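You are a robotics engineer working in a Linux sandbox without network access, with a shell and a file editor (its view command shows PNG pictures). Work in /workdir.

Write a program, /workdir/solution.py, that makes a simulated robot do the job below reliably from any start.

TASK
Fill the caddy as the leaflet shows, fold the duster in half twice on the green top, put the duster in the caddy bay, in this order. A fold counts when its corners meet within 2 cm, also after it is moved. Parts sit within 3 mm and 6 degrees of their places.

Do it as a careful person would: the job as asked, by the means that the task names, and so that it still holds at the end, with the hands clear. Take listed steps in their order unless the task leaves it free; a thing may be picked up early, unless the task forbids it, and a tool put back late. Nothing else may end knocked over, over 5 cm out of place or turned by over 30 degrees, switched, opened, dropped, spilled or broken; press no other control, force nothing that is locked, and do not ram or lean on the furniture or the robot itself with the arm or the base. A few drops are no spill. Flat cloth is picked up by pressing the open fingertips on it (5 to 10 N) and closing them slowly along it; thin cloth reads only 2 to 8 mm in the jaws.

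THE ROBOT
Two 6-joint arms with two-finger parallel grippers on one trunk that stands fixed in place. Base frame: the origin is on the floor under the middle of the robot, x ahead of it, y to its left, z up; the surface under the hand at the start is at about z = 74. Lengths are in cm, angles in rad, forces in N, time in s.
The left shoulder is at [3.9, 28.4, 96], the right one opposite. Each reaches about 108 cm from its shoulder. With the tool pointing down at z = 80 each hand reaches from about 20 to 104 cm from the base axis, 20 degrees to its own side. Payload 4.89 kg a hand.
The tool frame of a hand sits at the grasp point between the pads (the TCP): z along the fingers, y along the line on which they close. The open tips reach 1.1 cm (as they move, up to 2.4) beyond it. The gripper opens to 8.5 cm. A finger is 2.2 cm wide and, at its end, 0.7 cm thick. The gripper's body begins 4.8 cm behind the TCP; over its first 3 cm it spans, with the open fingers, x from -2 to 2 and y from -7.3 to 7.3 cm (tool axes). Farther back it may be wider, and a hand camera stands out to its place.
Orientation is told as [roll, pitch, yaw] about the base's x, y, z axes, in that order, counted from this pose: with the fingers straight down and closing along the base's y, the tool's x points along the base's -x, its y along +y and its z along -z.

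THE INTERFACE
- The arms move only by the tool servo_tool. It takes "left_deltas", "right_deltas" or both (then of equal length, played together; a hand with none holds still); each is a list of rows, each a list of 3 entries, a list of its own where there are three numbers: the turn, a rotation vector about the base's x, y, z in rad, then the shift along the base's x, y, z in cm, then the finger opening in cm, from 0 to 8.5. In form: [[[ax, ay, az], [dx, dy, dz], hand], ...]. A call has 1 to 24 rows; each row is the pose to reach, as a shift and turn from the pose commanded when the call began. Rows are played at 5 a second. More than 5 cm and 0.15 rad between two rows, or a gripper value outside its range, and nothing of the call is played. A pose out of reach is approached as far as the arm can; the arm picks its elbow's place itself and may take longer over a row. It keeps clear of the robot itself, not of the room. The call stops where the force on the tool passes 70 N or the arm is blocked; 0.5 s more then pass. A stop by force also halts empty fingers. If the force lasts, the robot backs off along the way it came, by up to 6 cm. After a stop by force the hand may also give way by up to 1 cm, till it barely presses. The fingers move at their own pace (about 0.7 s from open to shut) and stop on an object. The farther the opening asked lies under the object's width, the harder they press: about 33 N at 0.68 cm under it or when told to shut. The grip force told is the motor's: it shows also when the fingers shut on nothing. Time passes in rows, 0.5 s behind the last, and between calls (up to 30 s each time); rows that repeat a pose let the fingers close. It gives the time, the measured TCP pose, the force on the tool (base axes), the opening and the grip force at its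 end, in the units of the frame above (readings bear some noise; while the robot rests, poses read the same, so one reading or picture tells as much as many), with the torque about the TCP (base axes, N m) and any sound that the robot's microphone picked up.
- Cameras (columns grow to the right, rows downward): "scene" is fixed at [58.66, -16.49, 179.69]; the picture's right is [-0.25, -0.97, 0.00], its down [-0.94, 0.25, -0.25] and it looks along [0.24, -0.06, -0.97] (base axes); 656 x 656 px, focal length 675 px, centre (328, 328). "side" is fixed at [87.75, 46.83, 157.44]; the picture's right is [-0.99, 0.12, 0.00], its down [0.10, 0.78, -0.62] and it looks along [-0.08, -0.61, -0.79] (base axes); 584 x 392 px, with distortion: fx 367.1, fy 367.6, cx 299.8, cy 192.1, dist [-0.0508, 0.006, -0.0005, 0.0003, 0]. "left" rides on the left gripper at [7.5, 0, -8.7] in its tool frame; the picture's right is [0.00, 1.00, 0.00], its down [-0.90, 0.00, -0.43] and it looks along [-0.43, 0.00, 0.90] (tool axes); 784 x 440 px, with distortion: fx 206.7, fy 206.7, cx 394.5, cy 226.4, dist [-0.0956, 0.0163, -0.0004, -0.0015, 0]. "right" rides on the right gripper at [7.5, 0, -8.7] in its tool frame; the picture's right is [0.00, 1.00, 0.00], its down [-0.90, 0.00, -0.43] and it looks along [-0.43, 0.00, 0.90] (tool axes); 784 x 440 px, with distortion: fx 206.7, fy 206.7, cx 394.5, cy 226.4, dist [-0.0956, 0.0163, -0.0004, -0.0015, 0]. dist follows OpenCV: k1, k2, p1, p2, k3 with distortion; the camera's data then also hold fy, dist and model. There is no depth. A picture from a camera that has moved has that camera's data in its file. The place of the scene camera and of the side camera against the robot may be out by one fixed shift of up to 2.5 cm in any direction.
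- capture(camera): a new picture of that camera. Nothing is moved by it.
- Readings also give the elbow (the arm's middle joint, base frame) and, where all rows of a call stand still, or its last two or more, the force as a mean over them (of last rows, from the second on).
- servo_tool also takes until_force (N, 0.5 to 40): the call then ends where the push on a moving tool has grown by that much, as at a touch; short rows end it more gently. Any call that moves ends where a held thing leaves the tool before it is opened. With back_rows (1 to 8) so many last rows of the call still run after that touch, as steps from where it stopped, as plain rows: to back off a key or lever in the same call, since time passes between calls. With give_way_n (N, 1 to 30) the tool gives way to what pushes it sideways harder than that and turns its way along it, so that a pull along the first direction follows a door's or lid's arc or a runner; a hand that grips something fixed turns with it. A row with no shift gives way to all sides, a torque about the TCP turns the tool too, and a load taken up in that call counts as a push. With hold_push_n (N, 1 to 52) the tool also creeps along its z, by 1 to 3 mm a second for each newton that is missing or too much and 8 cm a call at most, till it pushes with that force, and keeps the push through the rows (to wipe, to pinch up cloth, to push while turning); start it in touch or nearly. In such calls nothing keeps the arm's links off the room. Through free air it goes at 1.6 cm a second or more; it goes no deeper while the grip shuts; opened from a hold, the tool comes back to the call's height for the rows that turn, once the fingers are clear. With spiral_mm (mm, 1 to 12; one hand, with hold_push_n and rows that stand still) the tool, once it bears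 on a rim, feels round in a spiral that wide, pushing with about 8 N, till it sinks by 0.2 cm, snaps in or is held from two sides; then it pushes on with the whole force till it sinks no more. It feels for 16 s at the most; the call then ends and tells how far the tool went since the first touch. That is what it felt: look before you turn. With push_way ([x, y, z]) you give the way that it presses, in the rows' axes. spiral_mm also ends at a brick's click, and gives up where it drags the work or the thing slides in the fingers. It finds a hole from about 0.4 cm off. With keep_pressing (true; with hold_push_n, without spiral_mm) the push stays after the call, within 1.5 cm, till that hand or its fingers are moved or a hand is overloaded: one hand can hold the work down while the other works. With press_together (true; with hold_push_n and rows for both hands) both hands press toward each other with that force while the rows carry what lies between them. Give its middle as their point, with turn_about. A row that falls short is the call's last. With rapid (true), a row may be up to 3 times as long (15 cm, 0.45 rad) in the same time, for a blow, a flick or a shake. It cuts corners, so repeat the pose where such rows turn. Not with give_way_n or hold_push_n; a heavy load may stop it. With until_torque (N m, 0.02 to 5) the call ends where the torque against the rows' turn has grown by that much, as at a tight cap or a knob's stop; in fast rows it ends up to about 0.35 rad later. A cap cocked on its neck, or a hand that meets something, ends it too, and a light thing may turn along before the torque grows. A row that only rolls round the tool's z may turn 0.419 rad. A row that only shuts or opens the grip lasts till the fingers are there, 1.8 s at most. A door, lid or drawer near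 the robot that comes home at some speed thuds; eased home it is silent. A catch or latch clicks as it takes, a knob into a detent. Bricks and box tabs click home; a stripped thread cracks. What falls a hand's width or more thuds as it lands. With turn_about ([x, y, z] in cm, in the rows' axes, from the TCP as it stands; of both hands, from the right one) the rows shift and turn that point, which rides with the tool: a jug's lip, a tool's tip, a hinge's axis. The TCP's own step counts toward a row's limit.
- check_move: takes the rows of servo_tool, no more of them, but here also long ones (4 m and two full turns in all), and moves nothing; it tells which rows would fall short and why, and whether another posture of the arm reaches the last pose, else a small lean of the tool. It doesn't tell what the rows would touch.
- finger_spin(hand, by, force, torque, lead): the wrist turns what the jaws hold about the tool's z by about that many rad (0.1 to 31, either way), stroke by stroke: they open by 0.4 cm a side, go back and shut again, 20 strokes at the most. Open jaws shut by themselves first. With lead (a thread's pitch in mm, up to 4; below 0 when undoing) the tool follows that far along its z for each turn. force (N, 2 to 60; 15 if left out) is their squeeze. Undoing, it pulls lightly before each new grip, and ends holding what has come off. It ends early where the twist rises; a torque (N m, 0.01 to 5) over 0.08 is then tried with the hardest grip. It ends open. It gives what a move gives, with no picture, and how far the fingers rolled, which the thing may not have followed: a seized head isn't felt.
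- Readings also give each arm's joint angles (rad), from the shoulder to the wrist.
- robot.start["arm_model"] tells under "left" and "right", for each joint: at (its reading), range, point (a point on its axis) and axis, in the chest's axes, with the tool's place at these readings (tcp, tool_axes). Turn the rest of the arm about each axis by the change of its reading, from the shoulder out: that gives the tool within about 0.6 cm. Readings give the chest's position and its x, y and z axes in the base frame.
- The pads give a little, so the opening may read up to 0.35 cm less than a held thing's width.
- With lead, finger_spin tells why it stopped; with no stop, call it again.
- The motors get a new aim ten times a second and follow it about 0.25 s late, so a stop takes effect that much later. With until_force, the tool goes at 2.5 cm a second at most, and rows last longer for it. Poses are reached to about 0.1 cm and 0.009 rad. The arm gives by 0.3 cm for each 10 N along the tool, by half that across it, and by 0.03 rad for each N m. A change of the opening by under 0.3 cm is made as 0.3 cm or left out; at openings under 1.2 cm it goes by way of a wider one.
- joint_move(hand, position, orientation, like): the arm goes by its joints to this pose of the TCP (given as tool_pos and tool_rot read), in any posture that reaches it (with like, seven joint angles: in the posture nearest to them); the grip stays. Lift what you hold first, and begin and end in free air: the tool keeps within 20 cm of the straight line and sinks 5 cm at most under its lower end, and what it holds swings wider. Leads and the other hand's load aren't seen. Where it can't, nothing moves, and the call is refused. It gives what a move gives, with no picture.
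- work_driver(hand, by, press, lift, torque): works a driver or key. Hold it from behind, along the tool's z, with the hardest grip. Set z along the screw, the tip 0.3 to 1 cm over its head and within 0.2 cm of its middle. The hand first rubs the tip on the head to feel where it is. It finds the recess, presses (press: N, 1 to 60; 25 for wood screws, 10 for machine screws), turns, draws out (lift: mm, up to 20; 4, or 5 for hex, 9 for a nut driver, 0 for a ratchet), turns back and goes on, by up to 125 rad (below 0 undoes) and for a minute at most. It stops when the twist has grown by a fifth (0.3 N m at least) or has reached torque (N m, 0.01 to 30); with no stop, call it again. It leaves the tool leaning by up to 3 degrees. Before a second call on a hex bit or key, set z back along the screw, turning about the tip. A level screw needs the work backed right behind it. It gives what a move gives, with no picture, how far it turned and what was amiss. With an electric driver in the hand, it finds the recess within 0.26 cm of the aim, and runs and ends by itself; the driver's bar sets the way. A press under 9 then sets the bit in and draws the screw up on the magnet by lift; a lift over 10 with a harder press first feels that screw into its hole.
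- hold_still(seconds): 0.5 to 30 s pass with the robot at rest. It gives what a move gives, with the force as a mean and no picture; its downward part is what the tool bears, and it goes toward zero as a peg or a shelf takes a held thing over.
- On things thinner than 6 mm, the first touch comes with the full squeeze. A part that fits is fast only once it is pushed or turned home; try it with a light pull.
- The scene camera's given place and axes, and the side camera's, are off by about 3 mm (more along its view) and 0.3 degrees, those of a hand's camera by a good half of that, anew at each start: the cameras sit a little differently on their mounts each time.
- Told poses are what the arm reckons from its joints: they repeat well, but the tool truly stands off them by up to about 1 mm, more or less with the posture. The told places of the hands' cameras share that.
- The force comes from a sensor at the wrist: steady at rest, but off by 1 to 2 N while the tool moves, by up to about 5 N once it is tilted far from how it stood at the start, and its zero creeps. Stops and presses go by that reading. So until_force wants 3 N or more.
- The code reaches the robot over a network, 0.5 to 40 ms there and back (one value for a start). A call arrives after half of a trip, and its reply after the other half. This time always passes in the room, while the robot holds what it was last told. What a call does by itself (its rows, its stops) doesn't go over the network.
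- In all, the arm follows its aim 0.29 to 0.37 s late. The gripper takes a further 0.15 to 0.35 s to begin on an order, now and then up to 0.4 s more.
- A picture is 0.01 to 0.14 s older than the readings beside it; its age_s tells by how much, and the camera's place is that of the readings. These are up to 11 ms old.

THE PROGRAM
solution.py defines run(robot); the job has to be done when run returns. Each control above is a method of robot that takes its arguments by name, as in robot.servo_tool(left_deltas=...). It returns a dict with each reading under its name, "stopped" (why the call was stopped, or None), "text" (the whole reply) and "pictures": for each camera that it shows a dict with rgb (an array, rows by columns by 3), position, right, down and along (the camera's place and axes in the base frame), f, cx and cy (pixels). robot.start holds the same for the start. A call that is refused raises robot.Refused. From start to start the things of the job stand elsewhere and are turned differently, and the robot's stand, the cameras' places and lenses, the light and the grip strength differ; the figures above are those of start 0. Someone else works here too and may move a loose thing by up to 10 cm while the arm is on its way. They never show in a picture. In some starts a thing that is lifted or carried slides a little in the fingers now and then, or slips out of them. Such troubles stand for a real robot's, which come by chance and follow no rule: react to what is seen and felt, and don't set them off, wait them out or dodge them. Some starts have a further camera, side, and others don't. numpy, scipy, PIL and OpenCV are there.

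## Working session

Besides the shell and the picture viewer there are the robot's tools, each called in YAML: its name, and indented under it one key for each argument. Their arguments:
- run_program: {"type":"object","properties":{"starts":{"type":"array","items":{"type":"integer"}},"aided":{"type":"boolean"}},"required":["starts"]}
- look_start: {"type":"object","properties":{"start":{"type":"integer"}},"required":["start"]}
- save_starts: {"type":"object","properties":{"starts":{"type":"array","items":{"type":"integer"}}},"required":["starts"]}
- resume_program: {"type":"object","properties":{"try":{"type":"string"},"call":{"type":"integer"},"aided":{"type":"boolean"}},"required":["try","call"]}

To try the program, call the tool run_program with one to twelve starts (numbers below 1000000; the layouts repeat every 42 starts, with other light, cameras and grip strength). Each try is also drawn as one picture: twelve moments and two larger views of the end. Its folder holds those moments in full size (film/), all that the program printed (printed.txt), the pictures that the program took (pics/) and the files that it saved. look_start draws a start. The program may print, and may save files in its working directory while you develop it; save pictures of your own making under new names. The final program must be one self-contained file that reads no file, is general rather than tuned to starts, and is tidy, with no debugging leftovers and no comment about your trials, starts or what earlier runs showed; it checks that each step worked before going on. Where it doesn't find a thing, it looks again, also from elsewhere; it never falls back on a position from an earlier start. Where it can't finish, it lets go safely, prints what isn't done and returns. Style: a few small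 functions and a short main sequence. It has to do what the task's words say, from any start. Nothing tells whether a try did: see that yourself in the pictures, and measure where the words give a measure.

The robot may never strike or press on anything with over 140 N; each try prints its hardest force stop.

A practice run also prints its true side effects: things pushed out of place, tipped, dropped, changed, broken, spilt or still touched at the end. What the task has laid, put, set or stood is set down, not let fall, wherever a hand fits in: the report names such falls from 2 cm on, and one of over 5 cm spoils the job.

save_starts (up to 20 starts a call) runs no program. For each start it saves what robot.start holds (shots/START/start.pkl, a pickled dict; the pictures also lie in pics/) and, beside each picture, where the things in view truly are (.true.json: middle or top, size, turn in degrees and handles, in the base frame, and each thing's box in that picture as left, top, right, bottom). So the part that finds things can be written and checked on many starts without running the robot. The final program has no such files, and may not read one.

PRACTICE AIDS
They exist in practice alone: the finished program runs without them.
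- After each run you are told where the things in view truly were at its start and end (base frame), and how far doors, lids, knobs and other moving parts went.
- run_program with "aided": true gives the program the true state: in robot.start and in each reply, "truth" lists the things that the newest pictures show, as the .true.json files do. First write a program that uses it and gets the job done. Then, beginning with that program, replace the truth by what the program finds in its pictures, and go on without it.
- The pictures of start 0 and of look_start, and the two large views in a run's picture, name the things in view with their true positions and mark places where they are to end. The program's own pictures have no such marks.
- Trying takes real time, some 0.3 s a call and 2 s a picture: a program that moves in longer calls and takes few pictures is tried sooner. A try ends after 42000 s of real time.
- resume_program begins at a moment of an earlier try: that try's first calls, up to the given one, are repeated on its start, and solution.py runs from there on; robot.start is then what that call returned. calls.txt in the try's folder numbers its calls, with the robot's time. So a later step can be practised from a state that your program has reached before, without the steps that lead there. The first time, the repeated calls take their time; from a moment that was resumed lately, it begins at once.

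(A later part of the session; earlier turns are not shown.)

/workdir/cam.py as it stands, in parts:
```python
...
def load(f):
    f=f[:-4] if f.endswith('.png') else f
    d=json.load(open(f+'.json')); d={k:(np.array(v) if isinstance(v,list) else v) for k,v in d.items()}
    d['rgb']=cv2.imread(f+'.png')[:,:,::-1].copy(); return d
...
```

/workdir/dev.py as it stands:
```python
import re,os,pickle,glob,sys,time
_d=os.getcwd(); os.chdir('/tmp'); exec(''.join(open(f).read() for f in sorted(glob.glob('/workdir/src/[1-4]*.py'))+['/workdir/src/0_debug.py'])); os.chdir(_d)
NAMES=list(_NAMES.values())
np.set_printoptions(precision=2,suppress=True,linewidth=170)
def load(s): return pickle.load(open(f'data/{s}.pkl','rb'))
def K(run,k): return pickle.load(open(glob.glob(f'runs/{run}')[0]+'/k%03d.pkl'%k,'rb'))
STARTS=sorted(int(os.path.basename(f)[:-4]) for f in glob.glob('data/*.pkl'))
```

```bash
cd /workdir && ls && wc -l src/* && cat src/4_duster.py
```

```text
arms.py
base.py
build.py
cam.py
cl.py
cl0.py
cvis.py
data
dev.py
exp.py
fill.py
flat.py
kv.py
ld.sh
lg.sh
mont.py
old
pics
pv.py
rep.sh
runs
see.py
shots
showv.py
snap.py
solution.py
src
st.py
start0
sub.py
sv.py
t1.py
t10.py
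t11.py
t12.py
t13.py
t14.py
t15.py
t16.py
t17.py
t18.py
t19.py
t2.py
t20.py
t21.py
t22.py
t23.py
t24.py
t25.py
t26.py
t27.py
t3.py
t4.py
t5.py
t6.py
t7.py
t8.py
t9.py
top.py
truth.py
v
x1.py
x2.py
x3.py
x4.py
x5.py
x6.py
x7.py
zoom.py
zp.py
   21 src/0_debug.py
  186 src/1_arms.py
  291 src/2_see.py
  240 src/3_fill.py
  427 src/4_duster.py
 1165 total

# ---------------------------------------------------------------- the duster's shape

SIDE = 29.3
FOLDED = {1: (29.2, 14.5), 2: (14.8, 14.8)}     # its sides after one fold and after two
Tip = namedtuple('Tip', 'place inward angle')
# The side or corner to be taken next: its middle, the direction into the cloth, its length, and whether to fold by it.
Lead = namedtuple('Lead', 'near way span whole')


def tips_of(outline):
    """The pointed places of an outline."""
    def opening(begin, end):
        ahead, back = (unit(np.roll(outline, k * end, 0) - np.roll(outline, k * begin, 0)) for k in (-1, 1))
        return unit(ahead + back), np.arctan2(cross2(ahead, back), np.sum(ahead * back, 1)) % (2 * np.pi)
    (inward, bluntness), (_, angle) = opening(0, 10), opening(3, 14)
    found = (bluntness == minimum_filter1d(bluntness, 21, mode='wrap')) & (bluntness < 2.5)
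    return [Tip(outline[k] - 0.35 * inward[k], inward[k], angle[k]) for k in np.flatnonzero(found)]


def sides_of(outline):
    """Leads between two tips that no other part of the outline stands out beyond, each with how promising it is."""
    sides = []
    for left, right in permutations(tips_of(outline), 2):
        span, way = length(left.place - right.place), wrap(angle_of(left.place - right.place) - np.pi / 2)
        bulge = np.max((left.place - outline) @ toward(way))
        if 13 < span < 37 and bulge < 3:
            unsquare = sum(max(abs(tip.angle - 1.55) - 0.1, 0) for tip in (left, right))
            flaw = 0.5 * abs(span - SIDE) + max(bulge - 1, 0) + 2 * unsquare
            whole = flaw < 0.9 and area_of(outline) > 0.6 * SIDE ** 2
            sides.append((4 * whole - flaw, Lead((left.place + right.place) / 2, way, span, whole)))
    return sides


def rectangle(outline, way):
    """The rectangle that fits an outline: its middle, its axis nearest to `way`, its sides, and the worst misfit."""
    facing = angle_of(np.roll(outline, -8, 0) - np.roll(outline, 8, 0)) - np.pi / 2
    way += np.angle(np.exp(4j * (facing - way)).sum()) / 4
    way += np.median(wrap(4 * (facing - way))) / 4
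    points = turned(outline, -way)
    low, high = np.percentile(points, [8, 92], axis=0)
    misfit = np.abs(np.maximum(points - high, low - points).max(1)).max()
    return turned((low + high) / 2, way), way, high - low, misfit


def lead_of(outline, folds, way, loyalty):
    """The lead of a duster with so many neat folds, or None. The greater the loyalty, the closer it keeps to `way`."""
    if folds == 0:
        return max(sides_of(outline), default=(0, None),
                   key=lambda side: side[0] - loyalty * wrap(side[1].way - way) ** 2)[1]
    diagonal = np.pi / 4 * (folds - 1)
    centre, way, sides, misfit = rectangle(outline, way - diagonal)
    log('   rectangle', centre, way, sides, misfit)
    if misfit > 1 or np.any(abs(sides - FOLDED[folds]) > 0.05 * sides):
        return None
    if folds == 1:
        return Lead(centre - toward(way) * sides[0] / 2, wrap(way), sides[1], True)
    return Lead(centre - turned(sides / 2, way), wrap(way + diagonal), 0, True)


def deep_inside(outline, wish, least=-np.inf):
    """The place nearest to `wish`, with no less x and y than `least`, that has room for two fingertips on the cloth."""
    places = np.maximum(outline.mean(0) + list(product(range(-15, 16), repeat=2)), least)
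    depths = [cv2.pointPolygonTest(np.float32(outline[::4]), tuple(place), True) for place in places]
    return places[np.argmax(np.minimum(depths, 6.5) - 0.1 * length(places - wish))]


def viewpoint(hand, place, height):
    """A pose, as upright as the arm allows, from which the camera has a place in the middle of its view."""
    poses = [pose(place + [3.5 - height * np.tan(lean), 0], height, 0, [lean, 0]) for lean in np.arange(0, 0.7, 0.04)]
    return next((q for q in poses if in_reach(hand, q)), poses[-1])


def see_duster(arms, bench):
    """The duster's whole outline, sought where it was last and then all over the top."""
    others = [(bench.front + ahead, bench.lane + left) for left in (0, 25, -25, -50) for ahead in (17, 32)]
    for place in [bench.duster, *others]:
        for height in (32, 32, 37, 42):
            hand = 'left' if place[1] > bench.lane - 22 else 'right'
            arms.park_other(hand)
            view = arms.look(hand, viewpoint(hand, np.maximum(place, [bench.front + 9, -np.inf]), height))
            outline = view.duster()
            if outline is None or not 0 < outline[:, 0].mean() - bench.front < 44:
                break
            place = bench.duster = (outline.min(0) + outline.max(0)) / 2
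            if view.shows(level(outline, 0.2)):
                return outline if off_caddy(bench.caddy, place) else view.duster(FLOOR + 0.6)
    raise Stuck('the duster was not found')


# ---------------------------------------------------------------- handling the duster

OVERHANG = 2.1      # of a whole side at the front edge; a heap's side or a corner is slid farther
INSET = 1.7         # from a corner to the middle of the fingers that hold it
APART = 7.5         # the least distance from fingers that pin the cloth to those that take it


def hold_cloth(arms, hands):
    return all(0.06 < arms.opening(hand) < 1.4 for hand in hands)


def pinch(arms, hand, place, gap):
    """Presses the open fingertips on the cloth and shuts them slowly; tells whether they hold it."""
    q = within_reach(hand, pose(place, -0.8, heading(hand, place)))
    arms.park_other(hand)
    arms.withdraw([hand])
    if not arms.move({hand: moved(q, dz=16)}, {hand: moved(q, dz=10)}, grip=gap):
        return False
    arms.move({hand: q}, step=0.45, until_force=4)
    arms.set_grip([hand], gap, 2, hold_push_n=7, **DOWNWARD)
    arms.play([{hand: (arms.at(hand), now)} for now in (*np.linspace(gap, 0, 7), 0)], hold_push_n=7, **DOWNWARD)
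    log('   pinch', arms.at(hand), arms.opening(hand))
    if hold_cloth(arms, [hand]):
        return True
    arms.set_grip([hand], gap)
    return False


def trail(arms, bench, hand):
    """Lets the duster hang from one hand and lays it down drawn out across the lane."""
    arms.park_other(hand)
    bench.duster = np.array([bench.front + 18, bench.lane])
    stops = [(bench.duster + [0, SIGN[hand] * out], height) for out, height in ((-14, 38), (-4, 26), (16, 2))]
    arms.move({hand: moved(arms.at(hand), dz=TOP + 32 - arms.at(hand)[2])},
              *[{hand: pose(xy, height, heading(hand, stops[0][0]))} for xy, height in stops], step=3.3)
    arms.set_grip([hand], 3.5)


def loosen(arms, bench, outline):
    """Takes the duster by a tip that stands out, away from the caddy's parts, and trails it."""
    centre, block = outline.mean(0), on_caddy(bench.caddy, (0, -10))
    tip = max(tips_of(outline), default=Tip(centre, 0, 0),
              key=lambda tip: length(tip.place - centre) - 4 * tip.angle + min(length(tip.place - block), 25))
    hand = min(HANDS, key=lambda hand: length(tip.place - BASES[hand][:2]))
    mark(tip.place)  #D
    if any(pinch(arms, hand, tip.place + 0.75 * gap * tip.inward, gap) for gap in (4.5, 6.5)):
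        trail(arms, bench, hand)
    arms.withdraw([hand])


def push(arms, *path):
    """Moves the left hand through places and rolls, pressing on the cloth, and leaves it pressing."""
    points = [{'left': pose(xy, arms.at('left')[2] - TOP, yaw)} for xy, yaw in path]
    arms.move(*points, step=1.2, hold_push_n=6, keep_pressing=True, **DOWNWARD)


def slide(arms, bench, outline, start, end, turn):
    """Presses two fingertips on the cloth at `start` and slides it to `end`, turning it behind the front edge."""
    yaw, gap = heading('left', start) - turn / 2, 8.0
    yaw += wrap(2 * (np.pi / 2 - turn - yaw)) / 2
    arms.park_other('left')
    if not arms.move(*[{'left': pose(start, height - rise(gap), yaw)} for height in (12, 7)], grip=gap):
        return False
    arms.move({'left': pose(start, -0.3 - rise(gap), yaw)}, step=0.6, until_force=3)
    arms.set_grip(['left'], gap, hold_push_n=6, **DOWNWARD)
    path = []
    for share in (0.25, 0.5, 0.75, 1):
        least_x = bench.front + 2 - turned(outline - start, share * turn)[:, 0].min()
        path.append((np.maximum(start + share * (end - start), [least_x, -np.inf]), yaw + share * turn))
    push(arms, *path)
    push(arms, (end, yaw + turn))
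    bench.duster = end + turned(outline.mean(0) - start, turn)
    return True


def slide_lead(arms, bench, outline, lead, x):
    """Slides the duster so that its lead lies square in the lane, at `x`."""
    shape = turned(outline - lead.near, -lead.way)
    stays_pinned = x < bench.front and not lead.whole
    least = [bench.front + 4 - x, APART + 0.7 + INSET - lead.span / 2 if stays_pinned else -np.inf]
    pin = deep_inside(shape, shape.mean(0) if abs(lead.way) > 0.3 else [7.5, 0], least)
    return slide(arms, bench, outline, lead.near + turned(pin, lead.way), [x, bench.lane] + pin, -lead.way)


def bring_to_edge(arms, bench, outline, lead, folds):
    """Lines the lead up and slides it over the front edge. Gives it, with the left hand pinning the cloth, or None."""
    for _ in range(4):
        if abs(lead.way) < 0.15 and length(lead.near - [bench.front, bench.lane]) < 12:
            overhang = OVERHANG + 0.8 * (not lead.whole) + 1.2 * (folds == 2)
            return lead if slide_lead(arms, bench, outline, lead, bench.front - overhang) else None
        slide_lead(arms, bench, outline, lead, bench.front + 4)
        arms.withdraw(['left'])
        outline = see_duster(arms, bench)
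        lead = lead_of(outline, folds, 0.0, 30)
        log('   slid', *(lead or ()))
        if lead is None or overhangs(bench, outline):
            break
    return None


def overhangs(bench, outline):
    return outline[:, 0].min() < bench.front + 0.3


def opened(q, gap):
    """The row that opens a leaning hand while its lower fingertip stays in place."""
    axes = tool_of(q)[1]
    return moved(q, *(axes[:, 1] * np.sign(axes[2, 1]) * gap / 2 + axes[:, 2] * rise(gap))), gap


def splay_for(left, right):
    """How far two hands at these y lean apart to make room for each other."""
    return 0.25 if left - right < 19 else 0.0


def edge_pose(hand, xy, height, lean, splay):
    """A hand that holds the cloth's near edge by its faces, with its camera outward."""
    axes = Rot.from_euler('zxy', [-SIGN[hand] * np.pi / 2, -SIGN[hand] * splay, -lean]).as_matrix() @ HAND_DOWN
    return pose_of(np.r_[xy, TOP + height], axes, 0)


def scoop(arms, bench, places, splay=0.0):
    """Takes the overhanging cloth from below at {hand: y}; tells whether all hands hold it."""
    def row(out, height, gap):
        return {hand: opened(edge_pose(hand, [bench.front + 0.3 - splay - out, y], height, 0.85, splay), gap)
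                for hand, y in places.items()}

    def through(*stops):
        return [{hand: q for hand, (q, _) in row(*stop, 7).items()} for stop in stops]
    way_out = through((0.5, 0.5), (0.55, -3.3), (3.8, -3), (3.8, 12))
    if not (arms.move(*through((2, 12), (3.8, 3)), grip=7) and arms.move(way_out[2], step=0.5, until_force=20)):
        way_out = way_out[-1:]
    elif (arms.move(*through((0.55, -3.3), (0.55, -3.3), (0.5, 0.5)), step=1.2)
            and arms.play([row(0, 0.6, gap) for gap in (6, 5, 4, 3, 2, 1, 0, 0)])
            and hold_cloth(arms, places)):
        log('   scooped', *[arms.opening(h) for h in places])
        return True
    log('   scoop failed', *[np.r_[arms.opening(h), arms.state[h + '_wrist_force']] for h in places])
    if not arms.move(*way_out, step=1.2, grip=7):
        arms.move(*way_out, step=1.2, grip=7)
    return False


def take_ends(arms, bench, lead):
    """Takes both ends of the lead. A heap might slip off the edge, so it stays pinned till the right hand has it."""
    ends = {hand: bench.lane + SIGN[hand] * (lead.span / 2 - INSET) for hand in HANDS}
    if lead.whole:
        arms.withdraw(['left'])
        return scoop(arms, bench, ends, splay_for(*ends.values()))

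    def take(hand):
        places = [ends[hand] - SIGN[hand] * inward for inward in (0, 3.5) if lead.span / 2 - INSET - inward > 4.7]
        other = arms.at(HANDS[hand == 'left'])
        return any(scoop(arms, bench, {hand: y}, 0.25) for y in places if abs(y - other[1]) > APART)
    if not take('right'):
        push(arms, (arms.at('left')[:2] + [8, 0], arms.at('left')[3]))
        arms.withdraw(['left'])
        return False
    arms.withdraw(['left'])
    if take('left'):
        return True
    trail(arms, bench, 'right')
    arms.withdraw(['right'])
    return False


class Hold:
    """Both hands on the two ends of a lead. Each hand's home is where it would lay its end on the opposite corner."""

    def __init__(self, arms, bench):
        self.arms, splay = arms, splay_for(*(arms.at(hand)[1] for hand in HANDS))
        self.offsets = {hand: np.array([OVERHANG + 1.1 - splay, -SIGN[hand] * INSET]) for hand in HANDS}
        self.aim_at({hand: [bench.front + 5.5, arms.at(hand)[1] + SIGN[hand] * INSET] for hand in HANDS})

    def aim_at(self, corners):
        self.corners = corners
        self.homes = {hand: corners[hand] + self.offsets[hand] for hand in HANDS}

    def glide(self, *stops, step=3.0, **options):
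        """Moves through stops (how far ahead of home, height, lean); tells whether both hands kept the cloth."""
        splay = splay_for(*(self.homes[hand][1] for hand in HANDS))
        points = [{hand: edge_pose(hand, home + [ahead, 0], height, lean, splay) for hand, home in self.homes.items()}
                  for ahead, height, lean in stops]
        return self.arms.move(*points, step=step, settle=1, **options) and hold_cloth(self.arms, HANDS)

    def stretch(self):
        """Draws the hands apart till the cloth is taut, or as wide as a side."""
        centre = np.mean(list(self.homes.values()), 0)
        if length(self.homes['left'] - centre) < 12:
            self.homes = {hand: centre + [0, SIGN[hand] * 13] for hand in HANDS}
            self.glide((1, 24, 0.2), step=0.25, until_force=4)
            self.homes = {hand: np.r_[centre[0], self.arms.at(hand)[1] - SIGN[hand] * 0.3] for hand in HANDS}
            log('   stretched', self.homes['left'][1] - self.homes['right'][1], [self.arms.opening(h) for h in HANDS])
        return hold_cloth(self.arms, HANDS)

    def lay_out(self):
        """Lets the duster hang before the front edge and draws it over the edge onto the top."""
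        return (self.glide((-2, 30.5, 0)) and self.glide((-11, 30.5, 0))
                and self.glide((-11, 20, 0), (6, 12, -0.2), (22, 7, -0.2)))

    def release(self):
        arms = self.arms
        arms.play([{hand: opened(arms.at(hand), 2.4) for hand in HANDS}] * 4)
        arms.move(*[{hand: moved(arms.at(hand), 0, SIGN[hand] * out, up) for hand in HANDS}
                    for out, up in ((3.5, 0), (4.5, 4))], step=1.2)
        arms.withdraw(HANDS)

    def lay_flat(self):
        for _ in range(2):
            self.glide((22, 7, -0.2), (27, 1.2, -0.4))
            if self.arms.at('left')[2] < TOP + 3:
                break
        self.release()


def trailing_corners(arms, expected, span):
    """The corners that lie on the top while the others are held over them. None unless both lie open."""
    corners = {}
    for hand, place in expected.items():
        outline = arms.look(hand).duster()
        note('trail ' + hand, outline)
        tips = [tip for tip in ([] if outline is None else tips_of(outline))
                if abs(tip.angle - 1.6) < 0.23 and tip.inward @ [1, -SIGN[hand]] > 1.25
                and length(tip.place - place) < 3.5]
        log('   tips', *[np.r_[t.place, t.angle] for t in tips_of(outline) if length(t.place - place) < 6]) if outline is not None else None
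        if not tips:
            return None
        corners[hand] = min(tips, key=lambda tip: tip.place[0]).place
    return corners if abs(length(corners['left'] - corners['right']) - span - 0.2) < 1.2 else None


def fold(arms, bench, lead):
    """Lays the duster out by its lead. If that is a whole side and the other corners lie open, folds it onto them."""
    def arc(angle, lean):
        return 12 * (1 + np.cos(angle)), 1 + 10.8 * np.sin(angle), lean
    if not take_ends(arms, bench, lead):
        return False
    hold = Hold(arms, bench)
    bench.duster = np.array([bench.front + 18, bench.lane])
    raised = hold.glide((-4, 10, 0.8), (1, 24, 0.2)) and (lead.whole or hold.stretch())
    for _ in range(2):
        if not (raised and hold.lay_out() and lead.whole and hold.glide(arc(1.2, -0.1), arc(1.57, 0), arc(1.9, 0.2))):
            break
        corners = trailing_corners(arms, hold.corners, lead.span)
        if corners:
            hold.aim_at(corners)
            if not hold.glide(arc(2.4, 0.5), arc(2.75, 0.65), arc(np.pi, 0.75), step=2):
                break
            hold.release()
            return True
    hold.lay_flat()
    return False


def carry_to_bay(arms, bench):
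    """Takes the folded duster by its four corners and lays it along a diagonal of the bay."""
    hand, bay = 'right', on_caddy(bench.caddy, BAY)
    arms.withdraw(['left'])
    arms.park_other(hand)
    if not scoop(arms, bench, {hand: bench.lane}):
        return
    diagonals = toward(bench.caddy[2] + np.pi / 4 + np.arange(4) * np.pi / 2)
    way = diagonals[np.argmin(diagonals @ toward(heading(hand, bay)))]
    yaw, start = np.pi / 2 + wrap(angle_of(-way)), arms.at(hand)

    def through(*stops, step):
        return arms.move(*[{hand: pose(bay + along * way, height, yaw, -lean * way)} for along, height, lean in stops],
                         step=step, settle=1)
    laid = (arms.move({hand: start + [3, 0, 8, 0, -0.2, 0]}, {hand: start + [9, 0, 27, 0, -0.85, 0]}, step=3, settle=2)
            and through((-10, 28, 0), step=3.5)
            and through((-10, 18.5, 0), (-4, 15, 0.3), (4, 8, 0.55), (7, 2.6, 0.65), step=2))
    bench.duster = arms.at(hand)[:2]
    if laid:
        arms.play([{hand: opened(arms.at(hand), 2.0)}] * 4)
        arms.move({hand: moved(arms.at(hand), *2.5 * way, 2.2)}, step=1.5)
    elif hold_cloth(arms, [hand]):
        trail(arms, bench, hand)
    arms.withdraw([hand])


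def in_bay(bench, outline):
    return np.abs(turned(outline - on_caddy(bench.caddy, BAY), -bench.caddy[2])).max() < BAY_SIDE / 2 + 0.3


def stow_duster(arms, bench):
    """Looks, and does the next thing that the duster needs, till it lies twice folded in the bay."""
    folds, way, widest, idle = 0, 0.0, 0, 0
    for _ in range(50):
        outline = see_duster(arms, bench)
        note('round %d folds %d' % (_, folds), outline)
        free = off_caddy(bench.caddy, outline).min() > 1 and outline[:, 1].mean() > bench.lane - 20
        if free and overhangs(bench, outline):
            start = deep_inside(outline, outline.mean(0))
            slide(arms, bench, outline, start, start + [8, 0], 0)
            arms.withdraw(['left'])
            continue
        lead = lead_of(outline, folds, way, 0.8)
        mark(*[lead.near + turned([0, k * lead.span / 2], lead.way) for k in (-1, 1)]) if lead else None  #D
        if folds and lead is None:
            folds, way, widest = 0, 0.0, 0
            continue
        if folds == 2 and in_bay(bench, outline):
            return
        widest, idle = (area_of(outline), 0) if folds or area_of(outline) > widest + 30 else (widest, idle + 1)
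        if lead is None or not free or idle > (5 if lead.whole else 2):
            loosen(arms, bench, outline)
            folds, widest = 0, 0
            continue
        lead, way = bring_to_edge(arms, bench, outline, lead, folds), 0.0
        if lead and folds == 2:
            carry_to_bay(arms, bench)
        elif lead and fold(arms, bench, lead):
            folds += 1
            way = np.pi / 2 if folds == 1 else -np.pi / 4
    raise Stuck('the duster does not lie folded in the bay')


# ---------------------------------------------------------------- the job

STEPS = [('find the things', get_bearings),
         ('fill the caddy', fill_caddy),
         ('fold the duster twice and put it in the bay', stow_duster),
         ('check that the parts still sit in their holes', fill_caddy)]


def run(robot):
    arms, bench = Arms(robot), Bench()
    for number, (_, step) in enumerate(STEPS):
        try:
            step(arms, bench)
            log(['', 'FILLED', 'DONE', ''][number], arms.state['t'])
        except Stuck as trouble:
            print(f'Stopped: {trouble}. Not done:', '; '.join(name for name, _ in STEPS[number:]))
            break
    arms.withdraw(HANDS)
    for hand in HANDS:
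        arms.park_other(hand)
```

```bash
cd /workdir && cat src/1_arms.py && cat src/0_debug.py && cat build.py && cat x5.py && cat x7.py
```

```text
"""Fills the proofing caddy, folds the duster twice and lays it in the caddy's bay.

Lengths are in cm and angles in rad, in the base frame; heights count from the green top.
"""
from collections import namedtuple
from copy import copy
from itertools import permutations, product

import cv2
import numpy as np
from scipy.ndimage import gaussian_filter1d, minimum_filter1d
from scipy.optimize import minimize
from scipy.spatial.transform import Rotation as Rot

TOP = 74.0
HANDS = ('left', 'right')
SIGN = {'left': 1, 'right': -1}
BASES = {'left': np.array([6.0, 42.0, 96.0]), 'right': np.array([6.0, -42.0, 96.0])}
FINGER = 2.35       # from the TCP to the shut fingertips
UP = np.array([0, 0, 1.0])
HAND_DOWN = np.diag([-1.0, 1.0, -1.0])
DOWNWARD = dict(push_way=[0, 0, -1])


class Stuck(Exception):
    """A step of the job could not be done. It is raised only after the hands have let go."""


# ---------------------------------------------------------------- geometry

def length(v):
    return np.linalg.norm(v, axis=-1)


def unit(v):
    return v / np.maximum(length(v), 1e-9)[..., None]


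def cross2(a, b):
    return a[..., 0] * b[..., 1] - a[..., 1] * b[..., 0]


def angle_of(v):
    return np.arctan2(v[..., 1], v[..., 0])


def toward(angle):
    return np.stack([np.cos(angle), np.sin(angle)], -1)


def turned(v, angle):
    return np.asarray(v) @ [toward(angle), toward(angle + np.pi / 2)]


def wrap(angle):
    return (angle + np.pi) % (2 * np.pi) - np.pi


# ---------------------------------------------------------------- the arms

def pose(xy, height, yaw=0.0, tilt=(0.0, 0.0)):
    """A hand's pose: its fingertips' place, its roll about the fingers, and the way and angle that they lean."""
    return np.r_[xy, TOP + height, yaw, tilt].astype(float)


def moved(q, dx=0.0, dy=0.0, dz=0.0):
    return q + [dx, dy, dz, 0, 0, 0]


def tool_of(q):
    """The TCP and the tool axes of a pose."""
    axes = (Rot.from_rotvec([q[5], -q[4], 0]) * Rot.from_euler('z', q[3])).as_matrix() @ HAND_DOWN
    return q[:3] - FINGER * axes[:, 2], axes


def pose_of(tip, axes, near):
    """The pose with these tool axes; its roll is counted within half a turn of `near`."""
    q = np.r_[tip, 0, unit(axes[:2, 2]) * np.arccos(min(1, -axes[2, 2]))]
    twist = (tool_of(q)[1] @ HAND_DOWN).T @ axes @ HAND_DOWN
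    q[3] = near + wrap(angle_of(twist[:, 0]) - near)
    return q


def heading(hand, place):
    """The direction of the plane in which an arm reaches for a place."""
    v = place[:2] - BASES[hand][:2]
    return angle_of(v) + SIGN[hand] * np.arcsin(min(1, 13.3 / length(v)))


def in_reach(hand, q):
    tcp, axes = tool_of(q)
    wrist = tcp - 24.2 * axes[:, 2]
    way = toward(heading(hand, wrist))
    wrist = wrist - 10 * unit(np.cross(axes[:, 2], [-way[1], way[0], 0])) - BASES[hand]
    return np.hypot(wrist[:2] @ way, wrist[2]) < 80 and abs(q[3] - angle_of(way)) < 2.8


def within_reach(hand, q):
    """The pose, leaning outward as far as the arm needs."""
    step = np.r_[0, 0, 0, 0, 0.02 * toward(heading(hand, q))]
    return next((q + k * step for k in range(55) if in_reach(hand, q + k * step)), q)


def rise(gap):
    """How much shorter the fingers are when open."""
    return 5.67 - np.sqrt(32.5 - (gap / 2 - 0.6) ** 2)


class Arms:
    """The robot, moved by poses. Each move tells whether it ran to its end."""

    def __init__(self, robot):
        self.robot, self.state = robot, robot.start
        self.grip = {hand: min(8.5, self.opening(hand)) for hand in HANDS}
        self.mounting = {hand: np.zeros(6) for hand in HANDS}

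    def opening(self, hand):
        return self.state[hand + '_opening']

    def at(self, hand):
        axes = Rot.from_euler('xyz', self.state[hand + '_tool_rot']).as_matrix() @ HAND_DOWN
        tip = self.state[hand + '_tool_pos'] + FINGER * axes[:, 2]
        return pose_of(tip, axes, heading(hand, tip))

    def play(self, rows, **options):
        """Plays rows of {hand: (pose, opening)}."""
        last = {hand: self.at(hand) for hand in rows[0]}
        for first in range(0, len(rows), 24):
            deltas = {hand + '_deltas': [] for hand in last}
            for hand in last:
                place0, axes0 = tool_of(last[hand])
                for row in rows[first:first + 24]:
                    last[hand], self.grip[hand] = row[hand]
                    place, axes = tool_of(last[hand])
                    turn = Rot.from_matrix(axes @ axes0.T).as_rotvec()
                    deltas[hand + '_deltas'].append([turn.tolist(), (place - place0).tolist(), float(self.grip[hand])])
            try:
                self.state = self.robot.servo_tool(**deltas, **options)
            except self.robot.Refused:
                log('   REFUSED', __import__('sys').exc_info()[1])
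                return False
            if self.state['stopped']:
                log('   stopped', self.state['stopped'][8:70]) if not options else None
                return False
        log('   SHORT', *[np.r_[q, self.at(h)] for h, q in last.items()]) if any(length(q[:3] - self.at(h)[:3]) > 2 for h, q in last.items()) else None
        return all(length(q[:3] - self.at(hand)[:3]) < 2 for hand, q in last.items())

    def move(self, *waypoints, step=4.5, grip=None, settle=0, **options):
        """Moves in straight lines through waypoints of {hand: pose}, then rests for `settle` rows."""
        last = {hand: self.at(hand) for hand in waypoints[0]}
        rows = []
        for point in waypoints:
            point = {hand: within_reach(hand, q) for hand, q in point.items()}
            spans = [q - last[hand] for hand, q in point.items()]
            count = 1 + int(max(max(length(span[:3]) / step, length(span[3:]) / 0.135) for span in spans))
            rows += [{hand: (last[hand] + (q - last[hand]) * k / count, self.grip[hand] if grip is None else grip)
                      for hand, q in point.items()} for k in range(1, count + 1)]
            last = point
        return self.play(rows + rows[-1:] * settle, **options)

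    def lift(self, hand, by):
        return self.move({hand: moved(self.at(hand), dz=by)}, step=3)

    def withdraw(self, hands):
        """Raises hands that have let go till they are clear of everything."""
        clear = {hand: moved(self.at(hand), dz=max(0, TOP + 12 - self.at(hand)[2])) for hand in hands}
        return any(self.move(clear, step=3) for _ in range(3))

    def set_grip(self, hands, opening, rows=3, **options):
        return self.play([{hand: (self.at(hand), opening) for hand in hands}] * rows, **options)

    def park_other(self, hand):
        """Takes the other hand out of this one's way."""
        other = HANDS[hand == 'left']
        rest = pose([46, 52 * SIGN[other]], 28)
        if length(self.at(other) - rest) > 1:
            self.move({other: rest})

    def look(self, hand, q=None):
        """A view from the hand's camera, taken at a pose if one is given."""
        if q is not None:
            self.move({hand: q}, grip=8.5, settle=2)
        shot = self.robot.capture(camera=hand)
        keep(shot, hand)  #D
        return View(shot['pictures'][hand]).remounted(self.mounting[hand])

import pickle as _pickle
_LOG = open('log.txt', 'w'); _KEEP = []; _T = {}
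_NAMES = dict(zip([p.name for p in PARTS], ['cyan ink pot','magenta ink pot','yellow ink pot','black ink pot','stand magnifier','dropper bottle','small dabber','marking crayon','round proof stamp']))
def log(*a):
    print(*[np.round(x, 2).tolist() if isinstance(x, (np.ndarray, float)) else x for x in a], file=_LOG, flush=True)
def keep(reply, hand):
    _T.update({t['name']: t for t in reply.get('truth', [])}); _T['t'] = reply.get('t')
    _KEEP.append(1)
    _pickle.dump(dict(pic=reply['pictures'][hand], truth=reply.get('truth'), hand=hand, t=reply.get('t')), open('k%03d.pkl' % len(_KEEP), 'wb'))
def keep_fit(part, rated, near):
    _T['rated'] = rated
    r, s = max(rated, key=lambda p: p[0], default=(0, None)); t = _T.get(_NAMES[part.name])
    e = None if s is None or t is None else middle(part, s) - t['centre']
    bad = s is None or r < 0.55 or s.axis is not UP or (e is not None and length(e) > (0.6 if near is None else 0.2))
    log('  fit' + ('!' if bad else ''), len(_KEEP), part.name, 'far' if near is None else 'near', r, s and s.foot, s and (s.axis is UP or s.axis), 'err', e, t and t['tilt'])
def note(tag, c=None):
    d = _T.get('duster'); own = d and np.array(d['own_corners'])
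    log(tag, 'k', len(_KEEP), 't', _T.get('t'), own if own is None else str(own.round(1).tolist()).replace(' ', ''), d and d['lies_open'])
    _T.setdefault('notes', []).append(dict(tag=tag, k=len(_KEEP), c=c, own=own, marks=[])); _pickle.dump(_T['notes'], open('notes.pkl', 'wb'))
def mark(*p):
    _T['notes'][-1]['marks'] = p; _pickle.dump(_T['notes'], open('notes.pkl', 'wb'))
import sys,glob,re
src=''.join(open(f).read() for f in sorted(glob.glob('/workdir/src/[1-4]*.py')))
if 'final' in sys.argv:
    src=''.join(l for l in src.splitlines(True) if not (re.match(r'\s*(log|note)\(',l) or l.rstrip().endswith('#D')))
else:
    src+=open('/workdir/src/0_debug.py').read()
    for f in sys.argv[1:]: src+=open(f).read()
compile(src,'s','exec'); open('/workdir/solution.py','w').write(src); print(len(src.splitlines()),'lines')

def run(robot):
    arms, bench = Arms(robot), Bench()
    t = {t['name']: t for t in robot.capture(camera='scene')['truth']}
    bench.front = t['green top']['top'][0] - 36 if 'top' in t['green top'] else t['green top']['centre'][0] - 36
    bench.caddy = np.r_[t['caddy']['centre'][:2], np.radians(t['caddy']['yaw'])]
    bench.duster = np.array(t['duster']['centre'][:2])
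    bench.lane = max(2, on_caddy(bench.caddy, CADDY_CORNERS)[:, 1].max() + 24)
    play, n = arms.play, [0]

    def watched(rows, **o):
        ok = play(rows, **o)
        if len(rows[0]) == 2:
            n[0] += 1
            r = robot.capture(camera='left')
            cv2.imwrite('w%02d.png' % n[0], r['pictures']['left']['rgb'][:, :, ::-1])
            d = [t for t in r['truth'] if t['name'] == 'duster']
            log('W', n[0], arms.at('left')[[0, 1, 2, 4]].round(1), arms.at('right')[1].round(1), arms.opening('left'), d and str(d[0]['own_corners']).replace(' ', ''))
        return ok
    arms.play = watched
    log('FILLED', bench.front)
    stow_duster(arms, bench)
    log('DONE')

def run(robot):
    arms = Arms(robot)

    def watch(tag):
        r = robot.capture(camera='right')
        log(tag, arms.at('right')[2], *[str(t['own_corners']).replace(' ', '') for t in r['truth'] if t['name'] == 'duster'])
        return [t for t in r['truth'] if t['name'] == 'duster'][0]
    d = watch('start'); corner = np.mean(d['own_corners'][:3], 0)[:2]; way = unit(corner - d['centre'][:2])
    yaw = wrap(2 * (angle_of(way) + np.pi / 2)) / 2

    def at(along, height):
        return {'right': pose(corner + along * way, FLOOR + height, yaw)}
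    for force in (8, 25):
        arms.move(at(-6, 8), grip=0)
        arms.move(at(-6, 1.1), at(-1, 1.1), step=0.6, settle=2)
        watch('stroked')
        arms.move(at(-1, -0.3), step=0.2, until_force=4)
        arms.set_grip(['right'], 0, 12, hold_push_n=force, **DOWNWARD)
        watch('pressed')
        arms.lift('right', 6)
        watch('lifted')
    robot.hold_still(seconds=20)
    watch('later')
```

```bash
cd /workdir && cat x6.py; ls runs | tail -8; for r in runs/05[0-2]*; do echo $r; cut -c1-220 $r/log.txt | head -24; done; cat t16.py
```

```text
def run(robot):
    arms = Arms(robot); front = 51.0
    places = {h: arms.at(h)[1] for h in HANDS}

    def watch(tag):
        r = robot.capture(camera='right')
        c = np.array([t['own_corners'] for t in r['truth'] if t['name'] == 'duster'][0])[2:]
        out = []
        for h, p in zip(HANDS, c):
            q = arms.at(h); a = tool_of(q)[1]; n = a[:, 1] * np.sign(a[2, 1]); g = arms.opening(h)
            tip = q[:3] - n * g / 2 - a[:, 2] * rise(g)
            out.append(np.round([-(p - tip) @ a[:, 2], (p - tip) @ n, SIGN[h] * (p - tip)[1]], 1))
        log(tag, 'depth/off/out', *out, 'F', np.round(length(np.array([arms.state[h + '_wrist_force'] for h in HANDS]))))
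    for lean, top in ((1.2, 0.8), (1.2, 0.8), (1.05, 0.7), (0.85, 0.6)):
        def row(out, height, gap):
            return {hand: opened(edge_pose(hand, [front + 0.3 - out, y], height, lean, 0), gap) for hand, y in places.items()}

        def through(*stops):
            return [{hand: q for hand, (q, _) in row(*stop, 7).items()} for stop in stops]
        log(lean, arms.move(*through((3.8, -3), (0.55, -3.3), (0.55, -3.3), (0.5, top - 0.1)), step=1.2, grip=7))
        watch('up')
        arms.play([row(0, top, g) for g in (6, 5, 4, 3, 2, 1, 0, 0)])
        watch('shut')
        arms.play([row(0, top, g) for g in (1, 2, 3, 4, 5, 6, 7)])
        arms.move(*through((0.5, top), (0.55, -3.3), (3.8, -3)), step=1.2)
    arms.move(*through((3.8, 12)), step=1.2)
    for lane in (2, 12):
        for half in (5.5, 4.7):
            for height in (12, -3):
                ok = arms.move({h: opened(edge_pose(h, [front - 3.8, lane + SIGN[h] * half], height, 1.2, 0.25), 7)[0] for h in HANDS}, step=2)
                log(lane, half, height, ok, arms.at('left'), arms.at('right')) if height < 0 or not ok else None
048_start26
048_start27
048_start28
048_start29
049_start22
050_start22
051_start22
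052_start22
runs/050_start22
start [[76.7,-13.4,74.1],[62.9,4.1,74.2],[49.4,17.0,72.8],[49.1,-12.5,73.3]]
(0.55, -3.3) [[76.7,-13.4,74.1],[62.9,4.1,74.2],[49.4,17.0,72.8],[49.1,-12.5,73.2]]
(0.55, -2.5) [[76.7,-13.4,74.1],[62.9,4.1,74.2],[49.4,17.0,72.8],[49.0,-12.5,73.5]]
(0.55, -1.7) [[76.7,-13.4,74.1],[62.9,4.0,74.2],[49.2,16.8,73.5],[49.1,-12.4,74.9]]
(0.55, -0.9) [[76.7,-13.4,74.1],[62.9,4.0,74.2],[48.9,16.6,74.5],[49.1,-12.2,75.5]]
(0.5, -0.2) [[76.7,-13.4,74.1],[62.9,4.0,74.2],[48.9,16.7,75.1],[49.4,-11.8,76.5]]
(0.5, 0.5) [[76.7,-13.4,74.1],[62.9,4.0,74.2],[49.1,16.6,76.0],[49.7,-11.6,77.1]]
5 [[76.7,-13.4,74.1],[62.9,4.0,74.3],[49.3,16.4,76.6],[50.1,-10.6,77.5]]
3 [[76.7,-13.4,74.1],[62.9,4.1,74.3],[49.3,16.4,76.5],[50.7,-10.3,77.7]]
0 [[76.8,-13.4,74.1],[62.9,4.1,74.2],[49.2,16.4,76.6],[49.3,-11.9,76.4]]
runs/051_start22
start 105.92 [[73.9,-40.9,75.3],[73.9,-41.5,75.1],[73.8,-41.0,74.9],[75.9,-41.6,76.4]]
stroked 75.87 [[73.9,-40.9,75.3],[73.9,-41.5,75.1],[73.8,-41.0,74.9],[74.8,-40.7,75.7]]
pressed 75.21 [[74.0,-40.9,75.0],[74.0,-41.5,74.9],[73.8,-41.0,74.8],[74.8,-40.7,75.1]]
lifted 80.86 [[74.0,-40.9,75.3],[74.0,-41.5,75.1],[73.8,-41.0,74.9],[75.1,-40.9,76.3]]
stroked 75.85 [[74.0,-40.9,75.3],[74.0,-41.5,75.1],[73.8,-41.0,74.9],[74.8,-40.7,75.7]]
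pressed 75.15 [[74.0,-40.9,74.9],[74.0,-41.5,74.9],[73.9,-41.0,74.8],[74.8,-40.7,75.0]]
lifted 79.95 [[74.0,-40.9,75.3],[74.0,-41.5,75.1],[73.8,-41.1,74.9],[75.1,-41.0,76.3]]
later 79.95 [[74.0,-40.9,75.3],[74.0,-41.5,75.1],[73.8,-41.1,74.9],[75.1,-41.0,76.3]]
runs/052_start22
1.2 True
up depth/off/out [2.0, -0.1, 1.8] [2.1, 0.8, 1.2] F [4.0, 2.0]
shut depth/off/out [2.1, 0.1, 1.6] [0.4, 0.2, -1.1] F [5.0, 1.0]
1.2 True
up depth/off/out [2.0, -0.1, 1.7] [0.9, 1.7, -0.3] F [4.0, 2.0]
shut depth/off/out [1.8, 0.1, 1.4] [0.0, 0.2, -1.6] F [5.0, 1.0]
1.05 True
up depth/off/out [1.7, -0.0, 1.6] [0.9, 1.6, -0.5] F [4.0, 2.0]
shut depth/off/out [2.2, 0.0, 1.6] [-0.1, 0.1, -1.8] F [4.0, 1.0]
0.85 True
up depth/off/out [1.8, -0.1, 1.6] [0.9, 1.5, -0.8] F [3.0, 1.0]
shut depth/off/out [2.8, 0.1, 1.2] [0.2, 0.2, -2.0] F [6.0, 1.0]
   SHORT [49.16, 7.31, 73.99, -1.74, 1.17, -0.32, 49.15, 7.34, 75.91, -1.74, 1.17, -0.33] [49.16, -3.31, 73.99, 1.74, 1.17, 0.32, 49.14, -3.33, 76.43, 1.74, 1.17, 0.32]
2 5.5 -3 False [49.15, 7.34, 75.91, -1.74, 1.17, -0.33] [49.14, -3.33, 76.43, 1.74, 1.17, 0.32]
   stopped in row 7 (left hand): the arm was blocked (arm near the other 
2 4.7 -3 False [49.21, 6.49, 79.87, -1.74, 1.17, -0.31] [49.2, -2.48, 79.98, 1.73, 1.18, 0.31]
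   SHORT [49.16, 17.31, 73.99, -1.74, 1.17, -0.32, 49.25, 17.22, 84.08, -1.74, 1.17, -0.32] [49.16, 6.69, 73.99, 1.74, 1.17, 0.32, 49.17, 6.68, 83.42, 1.74, 1.17, 0.32]
12 5.5 -3 False [49.25, 17.22, 84.08, -1.74, 1.17, -0.32] [49.17, 6.68, 83.42, 1.74, 1.17, 0.32]
   SHORT [49.16, 16.51, 73.99, -1.74, 1.17, -0.32, 49.26, 16.43, 82.54, -1.74, 1.16, -0.32] [49.16, 7.49, 73.99, 1.74, 1.17, 0.32, 49.17, 7.55, 81.57, 1.74, 1.18, 0.32]
12 4.7 -3 False [49.26, 16.43, 82.54, -1.74, 1.16, -0.32] [49.17, 7.55, 81.57, 1.74, 1.18, 0.32]
exec(open('dev.py').read())
for d in sys.argv[1:]:
    N=pickle.load(open(d+'/notes.pkl','rb')); out=[d[5:]]
    for i,n in enumerate(N):
        if n['tag'].startswith('round') and N[i-1]['tag']=='trail right' and not n['tag'].endswith('0') and n['own'] is not None:
            held=N[i-1]['own'][:,2]>80; c=n['own']
            if n['tag'].endswith('1'):
                top,bot=c[held],c[~held]; top,bot=top[top[:,1].argsort()],bot[bot[:,1].argsort()]
                out.append('F1 R%s L%s w%.1f'%((top[0]-bot[0]).round(1),(top[1]-bot[1]).round(1),rectangle(n['c'],0)[2][0]))
            else: out.append('F2 %s w%s'%((c[held].mean(0)-c[~held].mean(0)).round(1),rectangle(n['c'],0)[2].round(1)))
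    c=N[-1]['own']; out.append('end %.1f'%length(c[:,None]-c).max()); out.append(rectangle(N[-1]['c'],0)[2].round(1))
    print(*out)
```

```bash
cd /workdir && cat > t28.py <<'E'
import sys,pickle,numpy as np,glob
L=np.linalg.norm
for d in sys.argv[1:]:
    try: N=pickle.load(open(d+'/notes.pkl','rb'))
    except: continue
    if N[-1]['own'] is None: continue
    out=[d[5:].replace('start','')]; f=lambda v:'(%.1f %.1f %.1f)'%tuple(v)
    for i,n in enumerate(N):
        if n['tag'].startswith('round') and N[i-1]['tag']=='trail right' and not n['tag'].endswith('0') and n['own'] is not None:
            held=N[i-1]['own'][:,2]>80; c=n['own']
            if n['tag'].endswith('1'):
                prev=[m for m in N[:i] if m['tag'].startswith('round')][-1]['own']
                top,bot,pz=c[held],c[~held],prev[held][:,2]-74.1; o=top[:,1].argsort(); top,pz,bot=top[o],pz[o],bot[bot[:,1].argsort()]
                out.append('pre %.1f %.1f R%s L%s'%(*pz,f(top[0]-bot[0]),f(top[1]-bot[1])))
            else: out.append('F2 %s %.1f'%(f(c[held].mean(0)-c[~held].mean(0)),L(c[:,None]-c,axis=-1).max()))
    c=N[-1]['own']; out.append('end %.1f dz %.1f'%(L(c[:,None]-c,axis=-1).max(),np.ptp(c[:,2])))
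    print(*out)
E
python t28.py runs/04[2-7]* | tail -40
```

```text
042_10 pre 0.0 0.4 R(-0.1 0.3 0.1) L(0.4 0.2 0.4) F2 (0.8 0.8 0.1) 1.4 end 1.2 dz 0.4
042_11 pre 0.0 0.3 R(0.1 0.0 0.3) L(0.0 0.0 0.2) F2 (0.3 0.8 0.3) 1.2 end 1.2 dz 0.5
042_12 pre 1.0 0.0 R(0.7 -0.1 1.1) L(-0.4 0.4 0.2) F2 (0.0 -0.0 0.8) 1.7 end 1.8 dz 1.4
042_13 pre 0.0 0.1 R(0.6 -0.3 0.3) L(-0.3 -0.2 0.3) F2 (0.3 0.4 0.2) 0.7 end 0.7 dz 0.4
042_16 pre 0.0 0.3 R(-1.1 0.2 -0.2) L(0.4 0.3 0.4) F2 (0.3 -0.0 0.7) 1.0 end 1.1 dz 0.9
042_17 pre 0.0 0.0 R(-1.4 0.6 0.0) L(0.3 0.9 0.0) F2 (-0.1 -0.5 0.2) 1.4 end 1.5 dz 0.4
042_8 pre 0.0 0.0 R(0.2 0.1 0.2) L(0.5 0.1 0.1) F2 (0.2 0.1 0.3) 0.6 end 0.7 dz 0.5
044_18 pre 0.0 0.0 R(0.0 -0.1 0.2) L(0.2 -0.1 0.1) F2 (0.4 0.5 0.3) 0.9 end 0.9 dz 0.5
044_19 pre 0.0 0.0 R(-0.2 0.1 0.2) L(0.4 0.3 0.1) F2 (0.3 0.2 0.3) 0.8 end 0.9 dz 0.4
044_2 pre 0.0 0.0 R(-0.3 0.7 0.1) L(0.6 0.2 0.1) F2 (0.6 0.0 0.3) 1.0 end 1.0 dz 0.5
044_8 pre 0.0 0.1 R(0.0 -0.2 0.2) L(0.3 0.1 0.2) F2 (0.2 0.2 0.4) 0.7 end 0.8 dz 0.6
```

```bash
cd /workdir && python t28.py runs/03[4-9]* runs/04[01]* | sed -E 's/\(-?[0-9.]+ -?[0-9.]+ (-?[0-9.]+)\)/\1/g' | tail -40; tail -5 runs/048_start22/calls.txt; ls -la --time-style=full-iso runs/048_start20/calls.txt runs/048_start29/calls.txt old/final_a.py
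```

```text
034_0 pre 0.0 0.0 R0.2 L0.1 F2 0.3 1.2 end 1.4 dz 0.5
034_18 end 21.1 dz 1.6
034_3 pre 0.6 0.2 R0.5 L0.3 pre 0.7 0.0 R0.5 L0.3 F2 0.6 1.1 end 1.2 dz 1.0
034_6 end 28.6 dz 1.4
036_14 end 31.6 dz 1.6
036_9 end 21.4 dz 0.8
037_17 pre 0.0 0.0 R0.2 L0.1 F2 0.3 1.0 end 1.1 dz 0.4
038_7 pre 0.0 0.1 R0.2 L0.3 F2 0.2 0.9 end 0.9 dz 0.4
038_9 pre 0.0 0.3 R0.7 L0.1 F2 0.5 1.1 end 1.2 dz 0.8
039_1 pre 0.0 0.2 R0.0 L0.3 F2 0.3 1.5 end 1.3 dz 0.5
039_14 pre 0.0 0.2 R0.2 L-1.1 F2 0.2 1.0 end 1.2 dz 0.6
039_15 pre 0.0 0.8 R0.2 L0.7 F2 0.3 1.1 end 1.1 dz 0.5
039_18 pre 0.0 0.0 R0.2 L0.2 F2 0.3 0.5 end 0.7 dz 0.5
039_2 end 31.9 dz 0.1
039_4 pre 0.0 1.0 R0.1 L1.2 F2 0.3 0.7 end 0.9 dz 0.4
039_5 pre 0.0 0.0 R0.2 L0.1 F2 0.2 1.2 end 1.3 dz 0.4
039_6 pre 0.9 0.1 R1.0 L0.3 F2 1.1 1.6 end 1.7 dz 1.3
040_2 pre 0.0 0.2 R0.2 L0.4 F2 0.3 0.7 end 0.8 dz 0.5
041_18 pre 0.3 0.0 R0.1 L0.2 F2 0.4 0.9 end 0.9 dz 0.6
413 793.7 s capture
414 795.7 s servo_tool
415 795.7 s capture
416 797.6 s servo_tool
417 800.3 s servo_tool
-rw-r--r-- 1 agent agent 52968 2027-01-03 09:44:57.641457436 +0000 old/final_a.py
-rw-r--r-- 1 agent agent 12090 1970-01-01 00:00:00.000000000 +0000 runs/048_start20/calls.txt
-rw-r--r-- 1 agent agent  9194 1970-01-01 00:00:00.000000000 +0000 runs/048_start29/calls.txt
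```

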